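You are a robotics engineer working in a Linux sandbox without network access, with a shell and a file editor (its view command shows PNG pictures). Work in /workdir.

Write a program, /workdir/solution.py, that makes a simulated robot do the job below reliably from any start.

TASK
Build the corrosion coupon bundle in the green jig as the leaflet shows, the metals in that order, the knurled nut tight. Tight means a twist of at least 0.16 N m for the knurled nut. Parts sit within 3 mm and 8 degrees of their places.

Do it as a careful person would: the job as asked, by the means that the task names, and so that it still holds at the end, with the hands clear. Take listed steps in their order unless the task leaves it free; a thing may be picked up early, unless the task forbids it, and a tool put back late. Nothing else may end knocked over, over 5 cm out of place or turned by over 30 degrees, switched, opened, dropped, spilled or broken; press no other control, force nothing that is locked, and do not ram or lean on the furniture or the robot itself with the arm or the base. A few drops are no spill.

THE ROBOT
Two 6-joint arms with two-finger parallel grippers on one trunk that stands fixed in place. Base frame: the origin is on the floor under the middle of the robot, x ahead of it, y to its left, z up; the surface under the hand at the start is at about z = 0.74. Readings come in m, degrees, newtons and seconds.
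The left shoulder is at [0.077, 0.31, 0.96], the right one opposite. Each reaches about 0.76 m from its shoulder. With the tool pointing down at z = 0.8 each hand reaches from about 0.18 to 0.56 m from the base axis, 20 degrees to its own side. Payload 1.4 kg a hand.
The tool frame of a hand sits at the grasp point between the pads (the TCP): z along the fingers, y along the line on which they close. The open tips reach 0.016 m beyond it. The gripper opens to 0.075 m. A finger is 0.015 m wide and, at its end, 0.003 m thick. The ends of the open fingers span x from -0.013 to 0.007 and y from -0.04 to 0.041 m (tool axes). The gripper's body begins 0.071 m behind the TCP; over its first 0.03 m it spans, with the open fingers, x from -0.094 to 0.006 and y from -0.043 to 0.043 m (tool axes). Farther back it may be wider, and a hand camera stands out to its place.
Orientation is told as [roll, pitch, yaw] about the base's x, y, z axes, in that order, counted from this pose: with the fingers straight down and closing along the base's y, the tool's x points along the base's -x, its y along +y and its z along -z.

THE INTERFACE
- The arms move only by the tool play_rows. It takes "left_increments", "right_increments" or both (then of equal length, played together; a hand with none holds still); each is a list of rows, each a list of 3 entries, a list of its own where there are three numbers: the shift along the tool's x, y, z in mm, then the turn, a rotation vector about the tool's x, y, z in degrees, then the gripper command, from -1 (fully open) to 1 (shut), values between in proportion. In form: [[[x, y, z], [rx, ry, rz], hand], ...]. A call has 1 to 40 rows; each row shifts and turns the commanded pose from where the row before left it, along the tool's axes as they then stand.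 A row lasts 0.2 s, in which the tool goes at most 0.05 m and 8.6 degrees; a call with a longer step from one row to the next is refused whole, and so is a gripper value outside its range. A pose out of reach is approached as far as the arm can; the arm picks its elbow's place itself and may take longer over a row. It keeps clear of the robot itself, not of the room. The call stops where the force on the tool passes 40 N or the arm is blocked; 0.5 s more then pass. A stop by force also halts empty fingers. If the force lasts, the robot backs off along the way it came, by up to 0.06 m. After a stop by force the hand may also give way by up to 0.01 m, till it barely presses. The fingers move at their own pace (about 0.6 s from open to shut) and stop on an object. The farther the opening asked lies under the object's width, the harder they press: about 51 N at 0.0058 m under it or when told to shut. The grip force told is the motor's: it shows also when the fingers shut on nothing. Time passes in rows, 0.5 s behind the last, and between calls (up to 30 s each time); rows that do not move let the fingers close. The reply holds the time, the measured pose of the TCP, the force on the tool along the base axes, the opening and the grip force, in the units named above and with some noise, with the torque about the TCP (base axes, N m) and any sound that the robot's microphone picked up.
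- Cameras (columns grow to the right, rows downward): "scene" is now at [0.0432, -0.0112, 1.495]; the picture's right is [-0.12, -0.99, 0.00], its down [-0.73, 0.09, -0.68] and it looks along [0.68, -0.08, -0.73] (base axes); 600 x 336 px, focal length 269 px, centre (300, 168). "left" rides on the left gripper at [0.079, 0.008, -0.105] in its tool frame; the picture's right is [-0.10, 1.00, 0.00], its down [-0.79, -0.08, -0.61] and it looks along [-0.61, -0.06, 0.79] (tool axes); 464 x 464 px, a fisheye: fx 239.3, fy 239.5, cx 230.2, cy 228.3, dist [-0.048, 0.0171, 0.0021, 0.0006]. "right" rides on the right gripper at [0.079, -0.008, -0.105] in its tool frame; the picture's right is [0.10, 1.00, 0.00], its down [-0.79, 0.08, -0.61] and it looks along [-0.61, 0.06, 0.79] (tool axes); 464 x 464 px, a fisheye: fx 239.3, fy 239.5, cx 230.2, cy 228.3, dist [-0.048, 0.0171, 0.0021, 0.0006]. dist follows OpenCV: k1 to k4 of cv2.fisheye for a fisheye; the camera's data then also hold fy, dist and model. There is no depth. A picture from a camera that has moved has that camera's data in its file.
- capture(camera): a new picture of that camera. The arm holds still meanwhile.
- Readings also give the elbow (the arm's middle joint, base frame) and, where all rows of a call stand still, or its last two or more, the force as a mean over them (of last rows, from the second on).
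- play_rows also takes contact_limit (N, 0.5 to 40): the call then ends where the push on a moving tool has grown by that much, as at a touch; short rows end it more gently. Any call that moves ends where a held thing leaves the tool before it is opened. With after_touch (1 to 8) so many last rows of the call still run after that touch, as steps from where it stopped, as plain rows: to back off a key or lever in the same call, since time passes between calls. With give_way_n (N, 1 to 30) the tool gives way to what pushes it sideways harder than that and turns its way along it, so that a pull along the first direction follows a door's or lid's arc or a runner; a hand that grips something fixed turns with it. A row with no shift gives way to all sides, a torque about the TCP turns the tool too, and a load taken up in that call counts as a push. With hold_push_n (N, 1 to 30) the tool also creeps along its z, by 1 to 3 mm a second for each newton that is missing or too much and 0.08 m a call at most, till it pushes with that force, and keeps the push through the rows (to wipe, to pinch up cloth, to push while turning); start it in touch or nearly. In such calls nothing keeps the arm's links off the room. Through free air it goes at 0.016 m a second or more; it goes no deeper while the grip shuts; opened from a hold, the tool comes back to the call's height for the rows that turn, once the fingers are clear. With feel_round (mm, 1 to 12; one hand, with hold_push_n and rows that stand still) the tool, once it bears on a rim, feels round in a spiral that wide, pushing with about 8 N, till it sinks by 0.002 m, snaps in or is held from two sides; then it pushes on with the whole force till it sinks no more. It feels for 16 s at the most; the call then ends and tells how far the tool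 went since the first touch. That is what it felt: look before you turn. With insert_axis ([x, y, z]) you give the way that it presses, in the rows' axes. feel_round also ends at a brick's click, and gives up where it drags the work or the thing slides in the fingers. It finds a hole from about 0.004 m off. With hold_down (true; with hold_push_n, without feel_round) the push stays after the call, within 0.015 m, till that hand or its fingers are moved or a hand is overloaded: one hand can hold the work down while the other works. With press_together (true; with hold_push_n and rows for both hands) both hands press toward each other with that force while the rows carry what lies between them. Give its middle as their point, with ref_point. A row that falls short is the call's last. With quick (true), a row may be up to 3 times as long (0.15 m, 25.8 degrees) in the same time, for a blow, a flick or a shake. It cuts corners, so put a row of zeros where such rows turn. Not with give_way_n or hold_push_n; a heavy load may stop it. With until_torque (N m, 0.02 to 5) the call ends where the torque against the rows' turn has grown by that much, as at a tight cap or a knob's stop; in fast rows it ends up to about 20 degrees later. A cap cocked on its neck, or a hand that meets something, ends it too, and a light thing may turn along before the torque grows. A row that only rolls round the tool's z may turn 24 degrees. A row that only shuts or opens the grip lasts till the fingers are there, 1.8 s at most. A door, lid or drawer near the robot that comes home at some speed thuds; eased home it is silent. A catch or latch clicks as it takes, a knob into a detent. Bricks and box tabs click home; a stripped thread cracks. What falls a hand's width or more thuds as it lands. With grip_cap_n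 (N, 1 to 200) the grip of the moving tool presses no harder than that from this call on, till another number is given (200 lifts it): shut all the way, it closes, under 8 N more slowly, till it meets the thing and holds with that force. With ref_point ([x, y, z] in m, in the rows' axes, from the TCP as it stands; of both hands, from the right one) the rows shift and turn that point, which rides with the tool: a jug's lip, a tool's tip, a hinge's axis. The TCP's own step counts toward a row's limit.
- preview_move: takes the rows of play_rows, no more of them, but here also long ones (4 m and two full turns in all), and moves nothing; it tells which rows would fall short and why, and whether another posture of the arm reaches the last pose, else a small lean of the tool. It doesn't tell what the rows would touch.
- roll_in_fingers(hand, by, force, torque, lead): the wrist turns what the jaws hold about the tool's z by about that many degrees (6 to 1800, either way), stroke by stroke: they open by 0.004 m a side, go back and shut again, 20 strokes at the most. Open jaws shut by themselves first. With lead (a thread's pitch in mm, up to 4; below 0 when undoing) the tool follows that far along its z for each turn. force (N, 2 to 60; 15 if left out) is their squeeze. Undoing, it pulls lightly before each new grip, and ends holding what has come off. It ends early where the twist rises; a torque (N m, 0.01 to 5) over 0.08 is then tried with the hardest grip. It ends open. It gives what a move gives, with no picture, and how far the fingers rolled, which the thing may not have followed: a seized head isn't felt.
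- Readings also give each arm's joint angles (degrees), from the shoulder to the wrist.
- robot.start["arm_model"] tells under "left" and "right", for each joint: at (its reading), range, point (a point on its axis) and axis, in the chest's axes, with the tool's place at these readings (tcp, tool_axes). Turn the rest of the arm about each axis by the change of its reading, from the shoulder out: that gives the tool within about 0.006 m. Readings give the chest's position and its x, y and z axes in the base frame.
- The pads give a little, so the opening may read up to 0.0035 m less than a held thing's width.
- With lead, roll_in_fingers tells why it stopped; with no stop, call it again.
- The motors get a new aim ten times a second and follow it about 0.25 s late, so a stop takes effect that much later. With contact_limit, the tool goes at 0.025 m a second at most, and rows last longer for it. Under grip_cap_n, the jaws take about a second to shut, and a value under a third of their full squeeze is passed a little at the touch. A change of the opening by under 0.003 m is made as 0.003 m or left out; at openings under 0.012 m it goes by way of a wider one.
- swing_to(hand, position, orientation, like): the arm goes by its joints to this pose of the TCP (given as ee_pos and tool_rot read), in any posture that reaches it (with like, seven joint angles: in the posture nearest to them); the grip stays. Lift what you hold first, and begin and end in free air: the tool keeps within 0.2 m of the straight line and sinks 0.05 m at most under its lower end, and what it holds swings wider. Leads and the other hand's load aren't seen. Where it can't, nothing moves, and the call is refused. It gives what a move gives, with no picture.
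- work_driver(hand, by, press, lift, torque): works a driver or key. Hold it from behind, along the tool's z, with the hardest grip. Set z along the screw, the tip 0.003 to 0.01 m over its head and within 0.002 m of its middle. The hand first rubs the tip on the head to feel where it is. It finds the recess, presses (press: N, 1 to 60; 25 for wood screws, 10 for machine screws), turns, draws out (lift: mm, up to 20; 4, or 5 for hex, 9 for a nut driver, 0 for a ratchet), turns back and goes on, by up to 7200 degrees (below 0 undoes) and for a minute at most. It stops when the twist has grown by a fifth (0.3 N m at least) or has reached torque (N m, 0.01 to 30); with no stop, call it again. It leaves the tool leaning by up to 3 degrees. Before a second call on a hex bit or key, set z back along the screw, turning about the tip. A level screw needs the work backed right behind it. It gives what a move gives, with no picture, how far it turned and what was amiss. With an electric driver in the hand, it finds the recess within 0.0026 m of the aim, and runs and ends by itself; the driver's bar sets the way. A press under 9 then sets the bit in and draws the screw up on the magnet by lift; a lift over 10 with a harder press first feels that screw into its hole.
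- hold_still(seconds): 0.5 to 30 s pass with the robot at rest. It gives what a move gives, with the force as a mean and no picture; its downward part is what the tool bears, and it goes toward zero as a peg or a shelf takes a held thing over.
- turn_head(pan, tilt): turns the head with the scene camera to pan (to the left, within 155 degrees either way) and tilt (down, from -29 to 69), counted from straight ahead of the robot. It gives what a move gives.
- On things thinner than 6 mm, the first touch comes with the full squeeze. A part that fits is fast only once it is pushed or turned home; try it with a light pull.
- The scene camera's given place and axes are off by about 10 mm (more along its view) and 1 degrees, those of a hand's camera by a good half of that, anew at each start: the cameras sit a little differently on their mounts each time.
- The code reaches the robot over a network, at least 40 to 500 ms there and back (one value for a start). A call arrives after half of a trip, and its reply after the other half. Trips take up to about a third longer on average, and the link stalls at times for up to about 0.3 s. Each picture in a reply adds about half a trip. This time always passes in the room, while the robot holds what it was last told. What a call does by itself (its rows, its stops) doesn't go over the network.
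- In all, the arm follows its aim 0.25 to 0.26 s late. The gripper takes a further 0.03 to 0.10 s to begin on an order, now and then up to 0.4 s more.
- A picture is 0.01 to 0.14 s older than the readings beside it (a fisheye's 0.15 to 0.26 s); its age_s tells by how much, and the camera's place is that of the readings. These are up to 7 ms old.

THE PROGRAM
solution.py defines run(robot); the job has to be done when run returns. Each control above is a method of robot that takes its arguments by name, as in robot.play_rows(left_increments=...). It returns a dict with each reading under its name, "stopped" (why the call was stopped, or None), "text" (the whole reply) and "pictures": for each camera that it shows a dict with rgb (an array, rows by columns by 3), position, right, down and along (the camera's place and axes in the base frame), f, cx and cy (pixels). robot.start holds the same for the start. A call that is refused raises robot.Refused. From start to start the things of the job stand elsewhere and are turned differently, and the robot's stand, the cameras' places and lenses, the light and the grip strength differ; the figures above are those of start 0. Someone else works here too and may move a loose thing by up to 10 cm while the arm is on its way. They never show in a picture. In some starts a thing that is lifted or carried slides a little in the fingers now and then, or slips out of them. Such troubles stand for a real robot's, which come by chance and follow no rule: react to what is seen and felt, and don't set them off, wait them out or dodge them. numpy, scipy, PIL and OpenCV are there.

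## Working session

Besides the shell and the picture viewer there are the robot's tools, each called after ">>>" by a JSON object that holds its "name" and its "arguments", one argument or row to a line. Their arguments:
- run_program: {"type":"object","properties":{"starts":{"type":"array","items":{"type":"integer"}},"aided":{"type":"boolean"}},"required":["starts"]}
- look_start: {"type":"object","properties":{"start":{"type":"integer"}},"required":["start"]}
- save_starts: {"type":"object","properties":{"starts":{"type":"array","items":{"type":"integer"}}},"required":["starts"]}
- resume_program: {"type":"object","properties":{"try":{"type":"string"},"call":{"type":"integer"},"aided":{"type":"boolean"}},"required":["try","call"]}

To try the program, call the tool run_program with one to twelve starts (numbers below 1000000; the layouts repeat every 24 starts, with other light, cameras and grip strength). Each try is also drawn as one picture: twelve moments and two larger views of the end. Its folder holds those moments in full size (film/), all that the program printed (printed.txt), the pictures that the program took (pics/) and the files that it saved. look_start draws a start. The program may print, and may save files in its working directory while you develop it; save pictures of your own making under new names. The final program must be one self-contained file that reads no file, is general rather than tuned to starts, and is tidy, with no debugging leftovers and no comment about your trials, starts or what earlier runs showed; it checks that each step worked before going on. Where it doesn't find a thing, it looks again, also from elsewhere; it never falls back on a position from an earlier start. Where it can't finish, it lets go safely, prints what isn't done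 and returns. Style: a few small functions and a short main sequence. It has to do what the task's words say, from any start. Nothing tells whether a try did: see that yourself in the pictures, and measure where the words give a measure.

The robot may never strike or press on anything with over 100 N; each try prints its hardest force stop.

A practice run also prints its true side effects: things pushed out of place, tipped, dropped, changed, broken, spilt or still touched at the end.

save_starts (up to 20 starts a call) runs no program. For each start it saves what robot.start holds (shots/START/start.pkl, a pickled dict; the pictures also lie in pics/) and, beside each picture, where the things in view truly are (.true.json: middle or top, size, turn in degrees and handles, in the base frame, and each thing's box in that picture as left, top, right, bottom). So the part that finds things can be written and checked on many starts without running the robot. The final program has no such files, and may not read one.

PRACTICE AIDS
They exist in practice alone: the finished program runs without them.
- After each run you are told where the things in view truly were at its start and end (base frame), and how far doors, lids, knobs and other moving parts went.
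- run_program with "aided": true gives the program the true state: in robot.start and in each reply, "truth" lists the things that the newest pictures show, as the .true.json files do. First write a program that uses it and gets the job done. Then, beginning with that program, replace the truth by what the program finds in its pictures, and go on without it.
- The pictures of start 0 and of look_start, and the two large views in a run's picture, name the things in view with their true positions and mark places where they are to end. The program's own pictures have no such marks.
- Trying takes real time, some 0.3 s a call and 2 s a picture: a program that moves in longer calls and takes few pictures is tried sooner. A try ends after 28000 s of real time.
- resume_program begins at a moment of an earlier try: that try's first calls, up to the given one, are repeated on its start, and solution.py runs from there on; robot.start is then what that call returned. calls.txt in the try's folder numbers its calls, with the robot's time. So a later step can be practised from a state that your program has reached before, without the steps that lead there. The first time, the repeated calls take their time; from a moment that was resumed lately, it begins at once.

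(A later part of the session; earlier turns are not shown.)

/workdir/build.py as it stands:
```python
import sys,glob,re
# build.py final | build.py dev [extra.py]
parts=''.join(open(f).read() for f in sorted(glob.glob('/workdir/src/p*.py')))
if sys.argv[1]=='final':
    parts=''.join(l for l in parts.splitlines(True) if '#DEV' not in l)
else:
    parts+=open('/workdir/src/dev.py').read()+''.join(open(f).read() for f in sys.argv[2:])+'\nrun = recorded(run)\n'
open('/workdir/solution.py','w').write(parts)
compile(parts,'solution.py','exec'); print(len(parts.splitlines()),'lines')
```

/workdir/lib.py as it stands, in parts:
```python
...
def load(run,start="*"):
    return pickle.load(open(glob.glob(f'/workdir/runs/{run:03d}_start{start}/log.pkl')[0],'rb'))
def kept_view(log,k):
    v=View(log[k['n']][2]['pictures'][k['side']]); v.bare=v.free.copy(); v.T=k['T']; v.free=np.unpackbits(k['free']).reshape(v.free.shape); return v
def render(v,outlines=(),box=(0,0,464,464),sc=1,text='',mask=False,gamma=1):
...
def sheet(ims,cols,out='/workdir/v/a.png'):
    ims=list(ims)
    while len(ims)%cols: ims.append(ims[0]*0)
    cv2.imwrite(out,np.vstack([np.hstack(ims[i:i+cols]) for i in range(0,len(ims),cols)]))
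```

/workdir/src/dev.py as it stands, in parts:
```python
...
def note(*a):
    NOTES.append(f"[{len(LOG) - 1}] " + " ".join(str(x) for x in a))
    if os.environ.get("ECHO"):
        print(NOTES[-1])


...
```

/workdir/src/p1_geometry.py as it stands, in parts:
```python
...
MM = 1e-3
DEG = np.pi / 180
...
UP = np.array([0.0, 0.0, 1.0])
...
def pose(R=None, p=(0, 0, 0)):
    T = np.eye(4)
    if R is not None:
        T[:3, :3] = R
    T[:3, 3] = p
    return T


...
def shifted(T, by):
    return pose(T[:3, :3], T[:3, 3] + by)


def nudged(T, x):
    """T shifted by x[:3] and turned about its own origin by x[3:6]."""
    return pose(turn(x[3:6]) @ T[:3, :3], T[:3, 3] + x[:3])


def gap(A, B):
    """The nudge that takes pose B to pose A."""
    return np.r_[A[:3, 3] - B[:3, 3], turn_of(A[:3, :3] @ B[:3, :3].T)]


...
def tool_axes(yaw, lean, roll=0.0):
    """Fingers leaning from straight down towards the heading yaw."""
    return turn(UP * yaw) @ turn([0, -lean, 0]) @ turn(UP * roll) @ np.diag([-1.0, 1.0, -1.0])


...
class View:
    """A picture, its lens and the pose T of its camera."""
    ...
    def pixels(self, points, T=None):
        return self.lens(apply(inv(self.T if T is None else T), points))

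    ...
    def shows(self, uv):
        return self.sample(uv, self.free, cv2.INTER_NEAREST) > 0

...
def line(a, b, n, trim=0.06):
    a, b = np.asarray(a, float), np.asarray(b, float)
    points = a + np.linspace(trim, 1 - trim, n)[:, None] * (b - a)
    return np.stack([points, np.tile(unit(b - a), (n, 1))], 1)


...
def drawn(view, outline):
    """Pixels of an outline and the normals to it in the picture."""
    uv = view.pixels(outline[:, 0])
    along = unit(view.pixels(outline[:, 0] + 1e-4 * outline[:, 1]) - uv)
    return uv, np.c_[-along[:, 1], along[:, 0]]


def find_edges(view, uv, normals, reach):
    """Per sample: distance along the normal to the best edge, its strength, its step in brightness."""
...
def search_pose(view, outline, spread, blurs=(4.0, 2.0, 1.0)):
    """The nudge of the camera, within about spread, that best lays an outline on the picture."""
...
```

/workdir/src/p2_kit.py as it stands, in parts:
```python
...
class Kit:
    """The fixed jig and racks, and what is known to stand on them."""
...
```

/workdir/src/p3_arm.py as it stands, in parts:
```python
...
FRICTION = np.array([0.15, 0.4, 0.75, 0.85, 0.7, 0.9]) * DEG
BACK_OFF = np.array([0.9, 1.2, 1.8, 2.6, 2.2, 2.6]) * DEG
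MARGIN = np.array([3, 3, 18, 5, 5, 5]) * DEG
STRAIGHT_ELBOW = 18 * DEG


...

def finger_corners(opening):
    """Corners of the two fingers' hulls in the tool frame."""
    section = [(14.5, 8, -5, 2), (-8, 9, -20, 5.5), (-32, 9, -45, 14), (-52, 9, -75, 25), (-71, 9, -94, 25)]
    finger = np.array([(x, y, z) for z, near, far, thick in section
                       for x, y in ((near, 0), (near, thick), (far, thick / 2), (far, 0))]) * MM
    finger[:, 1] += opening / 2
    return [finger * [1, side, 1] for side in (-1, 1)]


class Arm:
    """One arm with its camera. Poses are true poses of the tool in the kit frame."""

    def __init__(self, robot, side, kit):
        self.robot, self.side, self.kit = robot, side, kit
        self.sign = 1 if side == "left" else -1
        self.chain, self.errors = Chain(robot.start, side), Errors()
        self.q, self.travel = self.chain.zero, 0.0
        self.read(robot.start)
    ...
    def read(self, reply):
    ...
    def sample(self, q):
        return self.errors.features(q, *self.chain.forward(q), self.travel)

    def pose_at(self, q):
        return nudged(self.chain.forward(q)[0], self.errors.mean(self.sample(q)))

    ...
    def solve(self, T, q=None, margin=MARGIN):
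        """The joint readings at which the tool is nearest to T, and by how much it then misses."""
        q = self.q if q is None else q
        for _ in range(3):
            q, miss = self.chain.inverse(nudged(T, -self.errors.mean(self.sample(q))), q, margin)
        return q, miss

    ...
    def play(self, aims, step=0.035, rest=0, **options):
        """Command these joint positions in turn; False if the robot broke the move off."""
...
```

View /workdir/runs/008_start9/film.png

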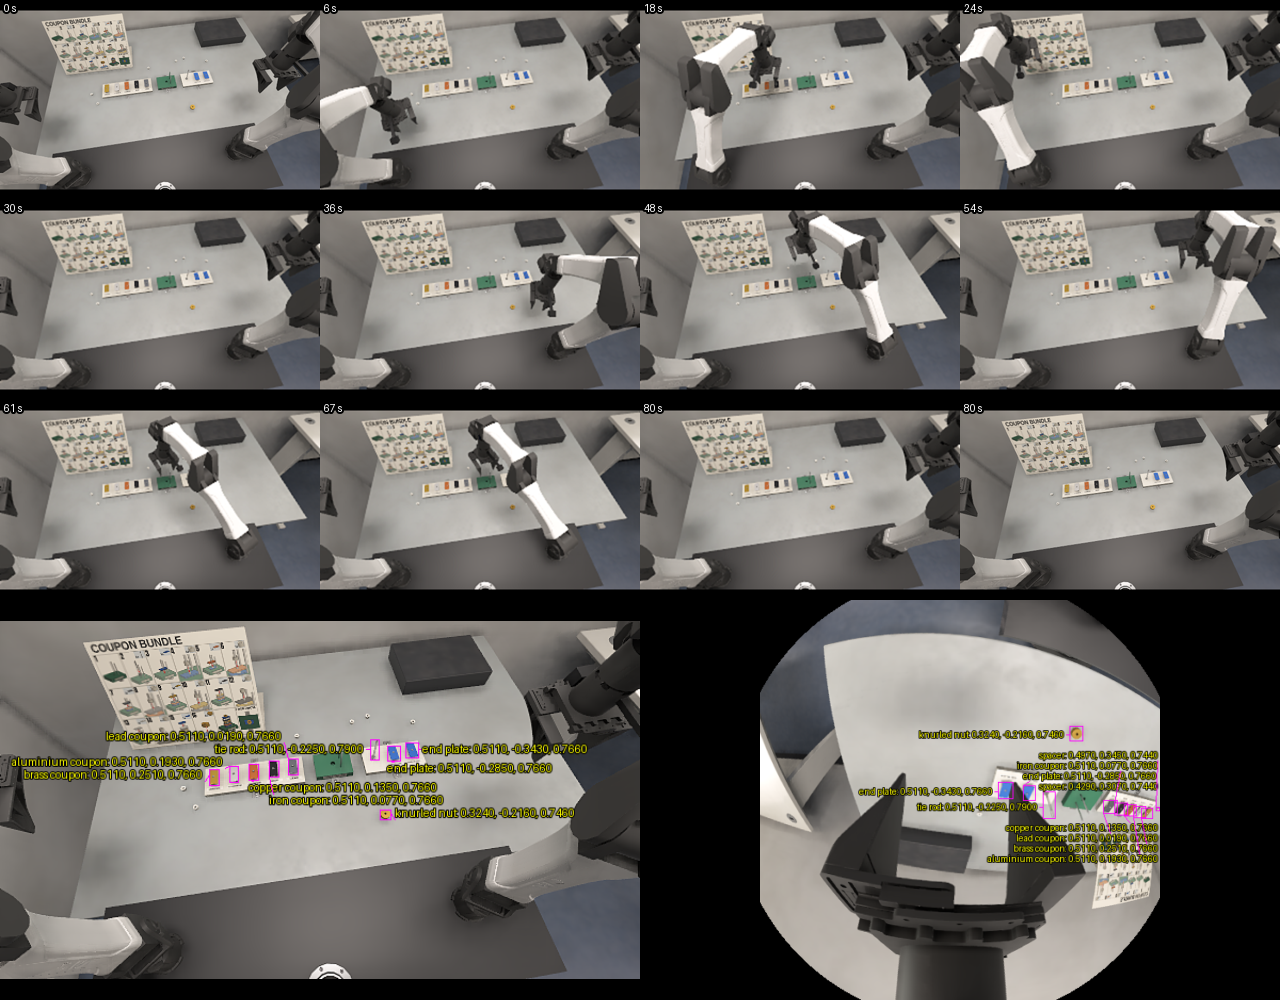

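```bash
cd /workdir; python - <<'EOF'
from lib import *
log,kept=load(8,9)
for n in (40,42,48,50,52,54): r=log[n][2]; print(n,r['right_ee_pos'],r['right_tool_rot'],r['right_joint angles'],r['right_contact_force'])
EOF
cat > e2.py <<'EOF'

def run(robot):
    np.set_printoptions(precision=2)
    kit = Kit()
    a = Arm(robot, "right", kit)
    a.play([a.home])
    T = pose(tool_axes(20 * DEG, 20 * DEG), [0.49, -0.10, 0.16])
    q = a.solve(T)[0]; above = a.solve(shifted(T, UP * 0.02), q)[0]
    note(q / DEG, (q - above) / DEG)
    a.play([above])
    def rep(tag):
        note(tag, (a.q - a.aim) / DEG, gap(a.T, a.pose_at(a.aim))[:3] / MM, a.reply["right_contact_force"])
    way = np.array([1, 1, 1, -1, 1, 1])
    for n in (2, 6, 16):
        for k in range(4):
            a.play([q - way * BACK_OFF], 0.02, rest=1)
            a.play(list(np.linspace(q - way * BACK_OFF, q, n + 1)[1:]), 0.03, rest=1); rep(f"n{n}")
    for k in range(3):
        a.play([], rest=5); rep("wait")
    for k in range(8):
        a.play([a.aim + way * 0.1 * DEG], rest=1); rep("nudge")
    for hold in (1, 2):
        for k in range(4):
            a.play([q + np.random.default_rng(k).normal(size=6) * 2 * DEG], 0.02)
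            amps = np.linspace(1, 0, 20 // hold) * (-1) ** np.arange(20 // hold)
            a.play([q + s * way * FRICTION * 2 for s in amps for _ in range(hold)], 0.04, rest=1); rep(f"dither{hold}")
    for k in range(4):
        a.play([above], 0.02, rest=1); rep("up")
        a.play(list(np.linspace(above, q, 9)[1:]), 0.03, rest=1); rep("vertical")
    a.play([above], 0.02, rest=1)
    for p in np.linspace(above, q + (q - above), 21)[1:]:
        a.play([p], 0.03, rest=1); rep("step2mm")
EOF
python build.py dev e2.py
```

```text
40 [0.4985, -0.0955, 0.8978] [0.8, -8.2, 19.1] [24.5, 58.1, 0.0, 35.9, 77.8, 90.0, 5.3] [-8.5, -2.5, -0.7]
42 [0.5066, -0.091, 0.8665] [0.4, -7.6, 18.0] [24.7, 62.4, 0.0, 34.9, 75.1, 90.5, 6.6] [8.3, 3.8, 0.3]
48 [0.5095, -0.0867, 0.8756] [0.9, -8.6, 18.7] [24.9, 63.1, 0.0, 31.5, 76.7, 90.1, 6.1] [-6.2, -2.7, 0.3]
50 [0.5089, -0.0873, 0.8654] [0.6, -8.0, 18.7] [24.9, 63.5, 0.0, 33.0, 75.4, 90.2, 6.1] [7.3, 3.2, 0.1]
52 [0.5094, -0.0875, 0.8609] [0.6, -8.0, 18.6] [24.9, 63.4, 0.0, 34.2, 74.4, 90.3, 6.2] [8.1, 3.2, 0.9]
54 [0.5335, -0.0763, 0.8859] [1.4, -14.8, 18.4] [24.9, 64.7, 0.0, 26.2, 74.3, 90.3, 6.2] [5.7, 2.5, -0.2]
648 lines
```

>>> {"name": "run_program", "arguments": {
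  "starts": [9]
}}

```text
start 9: the program ran to its end; ended at 146 s after 82 calls; force stops 0; side effects: none; picture: runs/009_start9/film.png
truly, at the start (base frame, m): tie rod middle [0.511, -0.225, 0.79], turned -90.0 degrees; end plate middle [0.511, -0.285, 0.766], turned 0.0 degrees; copper coupon middle [0.511, 0.135, 0.766], turned 0.0 degrees; lead coupon middle [0.511, 0.019, 0.766], turned 0.0 degrees; brass coupon middle [0.511, 0.251, 0.766], turned 0.0 degrees; spacer middle [0.429, 0.307, 0.744], turned 153.0 degrees; iron coupon middle [0.511, 0.077, 0.766], turned 0.0 degrees; aluminium coupon middle [0.511, 0.193, 0.766], turned 0.0 degrees; end plate middle [0.511, -0.343, 0.766], turned 0.0 degrees; knurled nut middle [0.324, -0.216, 0.746], turned 101.0 degrees
truly, at the end (base frame, m): tie rod middle [0.511, -0.225, 0.79], turned -90.0 degrees; end plate middle [0.511, -0.285, 0.766], turned 0.0 degrees; spacer middle [0.667, -0.191, 0.744], turned 158.0 degrees; copper coupon middle [0.511, 0.135, 0.766], turned 0.0 degrees; spacer middle [0.683, -0.247, 0.744], turned -32.0 degrees; lead coupon middle [0.511, 0.019, 0.766], turned 0.0 degrees; spacer middle [0.634, -0.388, 0.744], turned -177.0 degrees; brass coupon middle [0.511, 0.251, 0.766], turned 0.0 degrees; spacer middle [0.429, 0.307, 0.744], turned 153.0 degrees; iron coupon middle [0.511, 0.077, 0.766], turned 0.0 degrees; spacer middle [0.637, -0.006, 0.744], turned 53.0 degrees; aluminium coupon middle [0.511, 0.193, 0.766], turned 0.0 degrees; spacer middle [0.497, 0.345, 0.744], turned 108.0 degrees; end plate middle [0.511, -0.343, 0.766], turned 0.0 degrees; knurled nut middle [0.324, -0.216, 0.746], turned 101.0 degrees
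calls 83 real s 57 cpu 1
```

```bash
cd /workdir; cat runs/009_start9/notes.txt
```

```text
[1] [25.09 38.06 71.84 50.17 91.74  4.79] [ 0.    0.36  3.95 -4.32  0.    0.  ]
[4] n2 [-0.12 -0.39  0.35  0.02 -0.34 -0.67] [-1.  -1.   1.3] [0.8, -0.7, 1.1]
[6] n2 [-0.16 -0.39  0.35  0.08 -0.7  -0.52] [-1.6 -0.4  1.2] [-1.5, -0.8, 1.5]
[8] n2 [ 0.06 -0.23 -0.13  0.53 -0.37 -0.41] [-1.8  0.5  2.1] [-0.8, -0.8, 1.3]
[10] n2 [-0.09 -0.47  0.16  0.27 -0.57 -0.46] [-1.5 -0.1  2.7] [0.1, -0.9, 0.9]
[12] n6 [ 0.05 -0.05 -0.4   1.01 -0.46 -0.31] [-2.8  0.4  1.7] [-5.5, -2.8, -0.3]
[14] n6 [-0.11 -0.19 -0.09  0.84 -0.65 -0.55] [-2.9 -0.7  1.4] [-3.8, -3.0, -0.6]
[16] n6 [-0.04 -0.04 -0.59  1.   -0.38 -0.4 ] [-1.5 -0.2  2.6] [-0.8, -0.2, 1.5]
[18] n6 [-0.08 -0.08 -0.56  0.89 -0.62 -0.54] [-1.3  0.2  2.8] [-0.5, -0.1, 0.9]
[20] n16 [ 0.03 -0.32 -0.23  0.9  -0.56 -0.62] [-2.8  0.2  3. ] [-0.3, 0.6, 1.6]
[22] n16 [ 0.09 -0.53  0.14  0.66 -0.43 -0.56] [-3.3  0.2  3. ] [-1.2, -0.4, 2.4]
[24] n16 [ 0.13 -0.68  0.42  0.34 -0.23 -0.34] [-3.1  0.2  3. ] [-0.9, -0.3, 1.4]
[26] n16 [ 0.11 -1.01  1.2  -0.03 -0.55 -0.36] [-5.   0.1  1.9] [2.3, 0.6, 0.7]
[27] wait [ 0.12 -0.98  1.17 -0.03 -0.55 -0.36] [-4.9  0.2  1.8] [1.8, -0.2, 1.4]
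[28] wait [ 0.12 -1.    1.21 -0.05 -0.54 -0.35] [-5.   0.2  1.8] [1.8, 0.0, 0.6]
[29] wait [ 0.13 -1.02  1.26 -0.08 -0.54 -0.35] [-5.1  0.2  1.7] [1.2, 0.0, 0.4]
[30] nudge [ 0.26 -0.83  0.67  0.16 -0.09 -0.32] [-3.61  0.71  3.03] [-5.4, -3.1, -2.2]
[31] nudge [ 0.22 -0.97  1.04  0.03 -0.19 -0.36] [-4.51  0.11  2.36] [0.4, -0.5, 1.9]
[32] nudge [ 0.26 -1.04  1.15 -0.01 -0.28 -0.42] [-5.01  0.53  2.38] [1.2, -0.2, 0.8]
[33] nudge [ 0.3  -0.53  0.44 -0.09 -0.12 -0.4 ] [-2.11  1.74  2.01] [-6.4, -3.8, -1.5]
[34] nudge [ 0.2  -0.51  0.37  0.07 -0.23 -0.48] [-2.2   1.15  2.13] [0.5, -0.6, 1.6]
[35] nudge [ 0.11 -0.72  0.97  0.08 -0.37 -0.57] [-4.39 -0.43  0.76] [3.3, 0.1, 1.8]
[36] nudge [ 0.12 -0.81  1.1  -0.06 -0.44 -0.56] [-4.48 -0.11  0.88] [1.3, 0.5, 1.3]
[37] nudge [ 0.12 -0.85  1.23 -0.25 -0.54 -0.66] [-4.36  0.11  0.7 ] [1.4, -0.2, 1.1]
[39] dither1 [ 0.16 -0.61  1.03 -0.01  0.12  0.16] [-4.2 -0.8 -0.4] [3.5, 2.3, 1.3]
[41] dither1 [ 0.1  -0.47  0.74 -0.04  0.28  0.29] [-2.6 -1.   0. ] [-2.7, -0.9, -0.6]
[43] dither1 [ 0.27 -0.55  0.6  -0.02  0.36  0.16] [-2.5  0.3  1.3] [2.5, 0.6, 0.9]
[45] dither1 [ 0.22 -0.36  0.67  0.02  0.22  0.13] [-3.1  0.  -0.5] [3.6, 1.8, 1.9]
[47] dither2 [ 0.27 -0.47  0.94 -0.05  0.22  0.18] [-4.1  0.  -1. ] [3.7, 2.0, 0.9]
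[49] dither2 [ 0.27 -0.42  0.62 -0.1   0.08 -0.03] [-2.7  0.9  0.2] [0.9, 0.0, 0.2]
[51] dither2 [ 0.3  -0.29  0.29  0.22  0.22  0.1 ] [-2.6  0.9  0.7] [-3.0, -1.6, -0.6]
[53] dither2 [ 0.19 -0.7   1.1  -0.1   0.04  0.18] [-4.3 -0.3  0. ] [-4.9, -2.5, -1.2]
[54] up [ 0.28 -0.47  0.99 -0.62 -0.03  0.16] [-2.3  1.7 -0.9] [-2.2, -0.7, -2.0]
[55] vertical [ 0.26 -0.64  0.4   0.55  0.03  0.16] [-4.1  0.5  2.7] [-0.5, -0.5, 0.9]
[56] up [ 0.22 -0.43  0.57 -0.35 -0.04  0.1 ] [-1.5  1.5  0.7] [-3.0, -1.3, -1.9]
[57] vertical [ 0.21 -0.57  0.36  0.62  0.    0.12] [-4.1  0.1  2.3] [0.9, 0.0, 1.0]
[58] up [ 0.26 -0.46  1.07 -0.51  0.05  0.15] [-2.9  1.  -1.5] [-0.8, -0.8, -2.4]
[59] vertical [ 0.21 -0.53  0.43  0.6  -0.    0.12] [-4.4 -0.   1.6] [0.7, 0.3, 1.5]
[60] up [ 0.14 -0.38  0.82 -0.55 -0.04  0.13] [-1.5  0.8 -0.8] [-0.3, 0.0, 0.0]
[61] vertical [ 0.18 -0.54  0.39  0.55  0.03  0.18] [-3.9 -0.1  1.9] [0.6, 1.3, 1.5]
[63] step2mm [ 0.25 -0.5   0.86 -0.26  0.04  0.14] [-2.96  0.87 -0.29] [-0.8, -0.5, -0.8]
[64] step2mm [ 0.28 -0.43  0.58  0.26  0.03  0.18] [-4.    0.75  0.31] [3.7, 1.2, 1.3]
[65] step2mm [ 0.26 -0.58  1.04  0.24 -0.01  0.17] [-5.63 -0.16 -0.89] [4.3, 1.2, 1.4]
[66] step2mm [ 0.2  -0.53  0.71  0.43 -0.02  0.12] [-4.85 -0.27  0.31] [1.9, 1.5, 1.6]
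[67] step2mm [ 0.2  -0.65  0.92  0.33 -0.02  0.12] [-5.26 -0.48  0.21] [2.3, 1.4, 0.9]
[68] step2mm [ 0.23 -0.58  0.9   0.28 -0.01  0.14] [-5.16 -0.17 -0.19] [3.1, 1.6, 2.0]
[69] step2mm [ 0.21 -0.48  0.37  0.61 -0.01  0.12] [-4.24  0.04  1.51] [1.0, 0.4, 1.2]
[70] step2mm [ 0.25 -0.62  0.77  0.35  0.01  0.15] [-4.9   0.05  0.71] [2.2, 1.0, 1.6]
[71] step2mm [ 0.24 -0.63  0.64  0.5   0.    0.14] [-4.86 -0.03  1.41] [1.6, 0.9, 0.9]
[72] step2mm [ 0.18 -0.52  0.22  0.61  0.04  0.18] [-3.4  0.1  2.6] [-1.5, 0.0, 1.7]
[73] step2mm [ 0.26 -0.56  0.57  0.4   0.02  0.17] [-4.33  0.43  1.29] [1.3, 0.1, 1.6]
[74] step2mm [ 0.28 -0.63  0.46  0.47  0.04  0.18] [-4.14  0.67  2.29] [-0.5, -0.4, 2.3]
[75] step2mm [ 0.24 -0.61  0.53  0.48  0.01  0.14] [-4.35  0.22  1.78] [1.0, 0.3, 1.3]
[76] step2mm [ 0.24 -0.62  0.57  0.35  0.02  0.14] [-4.04  0.37  1.77] [-0.6, -0.4, 0.7]
[77] step2mm [ 0.19 -0.63  0.31  0.62  0.04  0.19] [-3.71  0.03  2.95] [-0.2, -1.1, 2.6]
[78] step2mm [ 0.19 -0.49  0.04  0.75  0.04  0.19] [-3.18  0.29  3.14] [-0.6, 0.0, 1.9]
[79] step2mm [ 0.2  -0.59  0.47  0.52  0.03  0.2 ] [-4.13 -0.04  1.92] [-1.0, -0.7, 1.4]
[80] step2mm [ 0.2  -0.49  0.05  0.84  0.03  0.2 ] [-3.57  0.24  3.  ] [0.6, 0.3, 1.3]
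[81] step2mm [ 0.29 -0.63  0.57  0.46  0.03  0.19] [-4.59  0.52  1.78] [0.6, -0.5, 1.0]
[82] step2mm [ 0.33 -0.6   0.53  0.37  0.05  0.22] [-4.21  1.01  1.75] [-0.5, 0.1, 1.8]
```

```bash
cd /workdir; python - <<'EOF'
from lib import *
log,kept=load(8,4)
ks=[k for k in kept if k['side']=='right'][:4]
print([k['width'] for k in ks])
sheet([render(kept_view(log,k),[],(130,180,330,300),4.4,'',gamma=0.55) for k in ks],2)
EOF
```

```text
[0.075, 0.0499, 0.0281, 0.012]
```

View /workdir/v/a.png

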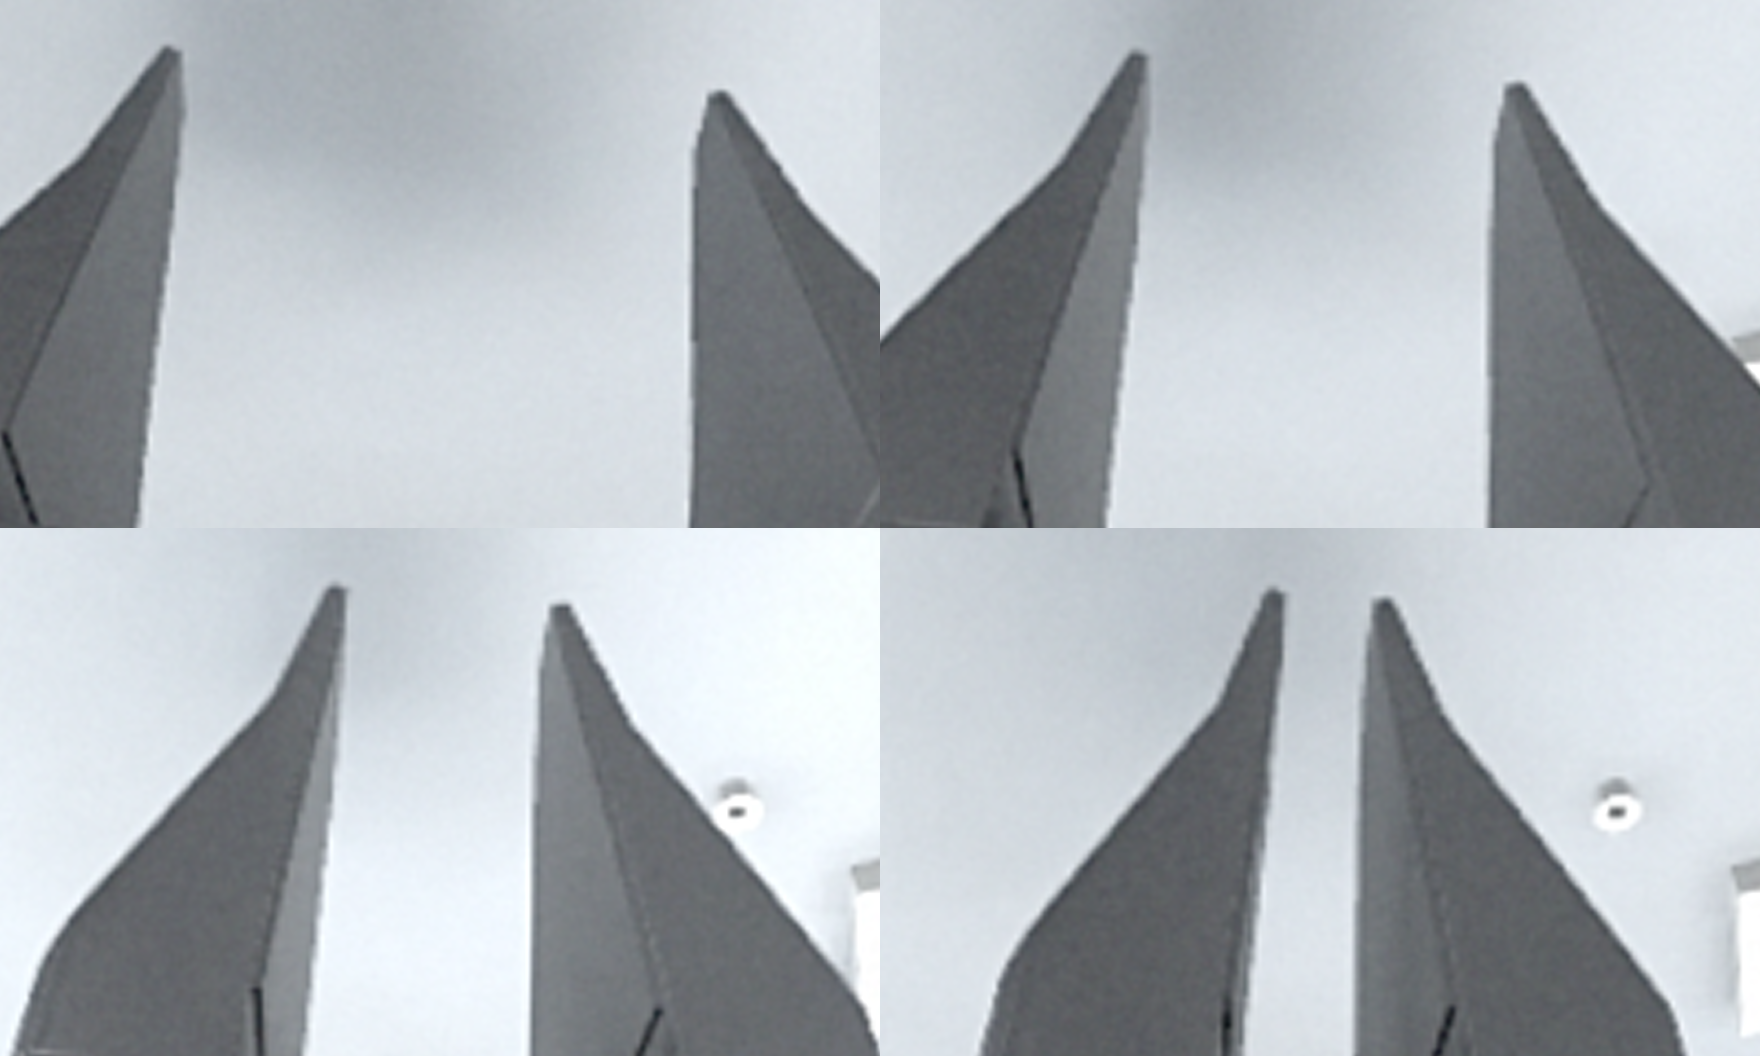

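```bash
cd /workdir; cat > fing2.py <<'EOF'
from lib import *
np.set_printoptions(precision=2)
V0=np.array([(8.5,13.4,-32),(8.5,4.2,-8),(8,1.8,13.5),(8,0,13.5),(-4,0,13.5),(-33.7,0,-23)],float)
SEG=[(0,1,10,.12),(1,2,10,.12),(2,3,3,.35),(3,4,4,.25),(4,5,14,.1)]
def fo(V,w):
    out=[]
    for s in (-1,1):
        P=(V*MM+[0,w/2,0])*[1,s,1]
        out+=[line(P[a],P[b],n,t) for a,b,n,t in SEG]
    return np.vstack(out)
groups=[]
for run,st in [(7,0)]+[(8,s) for s in (1,4,9,13,18,19)]:
    log,kept=load(run,st)
    for side in ('left','right'):
        ks=[k for k in kept if k['side']==side][:4]
        vs=[]
        for k in ks:
            v=View(log[k['n']][2]['pictures'][side]); v.T=k['mount']; v.w=k['width']; vs.append(v)
        x=search_pose(vs[0],fo(V0,vs[0].w),np.array([4,4,4,6,6,6])*MM)
        groups.append(dict(vs=vs,M=vs[0].T,x=np.r_[x/MM,0],name=(st,side)))
V=V0.ravel().copy(); nv=len(V); sd=np.array([4,4,4,6,6,6,.3])
def pix(g,v,V,x): return v.pixels(fo(V.reshape(-1,3),v.w)[:,0],nudged(g['M'],x[:6]*MM))
for r in (4,3,3,2,2,2,2,2):
    N=nv+7*len(groups);H=np.zeros((N,N));b=np.zeros(N);al=[]
    for i,g in enumerate(groups):
        ix=np.r_[:nv,nv+7*i:nv+7*i+7]; p=np.r_[V,g['x']]
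        for v in g['vs']:
            v.T=nudged(g['M'],g['x'][:6]*MM); uv,n=drawn(v,fo(V.reshape(-1,3),v.w)); d,s,step=find_edges(v,uv,n,r)
            J=np.array([((pix(g,v,(p+e)[:nv],(p+e)[nv:])-uv)*n).sum(1)/1e-3 for e in np.eye(len(p))*1e-3]).T; J[:,-1]=step
            e=d-step*g['x'][6]; w=(s>8)/(1+(e/(r/4))**2)/.25**2; al.append(e[s>8])
            H[np.ix_(ix,ix)]+=J.T@(J*w[:,None]); b[ix]+=J.T@(w*e)
        j=ix[nv:]; H[j,j]+=1/sd**2; b[j]-=g['x']/sd**2
    pr=np.ones(nv)/3**2; pr[[10,13,16]]=1/.3**2
    H[np.arange(nv),np.arange(nv)]+=pr; b[:nv]-=(V-V0.ravel())*pr
    dx=np.linalg.solve(H,b); V=V+dx[:nv]
    for i,g in enumerate(groups): g['x']=g['x']+dx[nv+7*i:][:7]
    print(r,np.median(np.abs(np.concatenate(al))))
print(V.reshape(-1,3))
for g in groups: print(g['name'],g['x'],nudged(g['M'],g['x'][:6]*MM)[:3,3]/MM)
g=groups[5]
sheet([render(v,[pix(g,v,V,g['x'])],(130,180,330,300),4.4,'',gamma=0.55) for v in g['vs']],2)
EOF
python fing2.py
```

```text
4 0.6353214383125305
3 0.20778241008786724
3 0.10248158697789418
2 0.1001247396486034
2 0.09793641767072864
2 0.09754949288550653
2 0.09788898599244267
2 0.09755312117711709
[[  7.37  14.91 -31.4 ]
 [  7.13   7.51 -13.27]
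 [  6.93   2.69  14.34]
 [  6.29   0.35  14.58]
 [ -4.85  -0.23  12.6 ]
 [-33.3    1.1  -18.76]]
(0, 'left') [ 1.39 -1.29  1.13 -6.43  3.79 -1.62  0.11] [  80.62    6.67 -103.22]
(0, 'right') [-2.72 -2.9   0.07 -3.11 -8.32 -2.15  0.13] [  77.3   -11.02 -104.93]
(1, 'left') [ 9.86 -4.96  0.21 -7.35 -3.16 -1.4  -0.12] [  88.48    2.91 -104.15]
(1, 'right') [ 5.02 -4.89 -5.53  2.25 -5.32 -5.45  0.14] [  85.26  -12.71 -110.64]
(4, 'left') [-0.24  2.47  1.9  -4.98  9.5   3.04 -0.02] [  78.53   10.69 -102.41]
(4, 'right') [  0.03  -1.07  -6.41  -9.99 -11.48   0.54   0.14] [  80.37   -9.45 -111.41]
(9, 'left') [  3.02   2.89   3.38 -13.54   2.93   2.16   0.04] [  82.79   10.79 -101.18]
(9, 'right') [ 2.55 -0.1  -0.17 -0.17  6.46  0.25  0.  ] [  80.39   -7.96 -105.25]
(13, 'left') [-8.76 -1.68  6.46 -6.76 -3.36  0.67 -0.04] [ 70.17   6.09 -98.21]
(13, 'right') [ -1.34   0.66   3.83  -6.03  -5.15 -10.53   0.05] [  78.89   -6.93 -101.21]
(18, 'left') [ 2.8   6.02 -8.63 -5.16 -4.14  3.67  0.15] [  81.84   14.05 -112.89]
(18, 'right') [ -2.04  -3.14   0.19 -10.89   4.51  -3.23  -0.02] [  77.58  -12.34 -104.88]
(19, 'left') [ -1.98   0.38   0.27 -14.04   4.87  -1.51   0.04] [  77.42    7.95 -104.51]
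(19, 'right') [ 2.58 -2.68  2.28 -4.96 10.43 -0.96  0.05] [  80.51  -10.62 -102.75]
```

```bash
cd /workdir; python - <<'EOF'
s=open('src/p3_arm.py').read()
old=s[s.index("def finger_corners"):s.index("class Arm:")]
new='''def finger_outline(opening):
    """The fingers' silhouette as their own camera sees it, in the tool frame."""
    edges = []
    for side in (-1, 1):
        corners = (FINGER + [0, opening / 2, 0]) * [1, side, 1]
        edges += [line(corners[k], corners[k + 1], n, trim)
                  for k, (n, trim) in enumerate([(10, 0.12), (10, 0.12), (3, 0.35), (4, 0.25), (14, 0.1)])]
    return np.vstack(edges)


def finger_corners(opening):
    """Corners of convex pieces that make up the two fingers, in the tool frame."""
    cuts = [(14.6, -5, 2.7), (-13, -28, 7.5), (-31, -46, 15), (-52, -75, 25), (-71, -94, 25)]
    cuts = np.array([[(7, 0, z), (7, thick, z), (far, 3, z), (far, 0, z)] for z, far, thick in cuts]) * MM
    cuts[..., 1] += opening / 2
    return [np.vstack(cuts[k:k + 2]) * [1, side, 1] for side in (-1, 1) for k in range(4)]


'''
s=s.replace(old,new)
s=s.replace("STRAIGHT_ELBOW = 18 * DEG\n","""STRAIGHT_ELBOW = 22 * DEG
FINGER = np.array([(7.37, 14.91, -31.4), (7.13, 7.51, -13.27), (6.93, 2.69, 14.34),
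                   (6.29, 0.35, 14.58), (-4.85, -0.23, 12.6), (-33.3, 1.1, -18.76)]) * MM
""")
open('src/p3_arm.py','w').write(s)
EOF
cat > t6.py <<'EOF'
from lib import *
import sys
ims=[]
for st in (9,4):
    log,kept=load(8,st)
    for k in [k for k in kept if k['outlines']][:8]:
        v=kept_view(log,k)
        xs=np.arange(0.32,-0.28,-0.0015); ys=np.arange(0.55,-0.55,-0.0015)
        c=v.T[:3,3]
        xs=c[0]+np.arange(0.33,-0.12,-0.001); ys=c[1]+np.arange(0.22,-0.22,-0.001)
        P=np.stack([*np.meshgrid(xs,ys,indexing='ij'),np.full((len(xs),len(ys)),0.008)],-1)
        uv=v.pixels(P); im=v.sample(uv)*v.shows(uv)[...,None]
        ims.append(im[...,::-1].astype(np.uint8))
sheet(ims,4)
EOF
python t6.py
```

```text
(no output)
```

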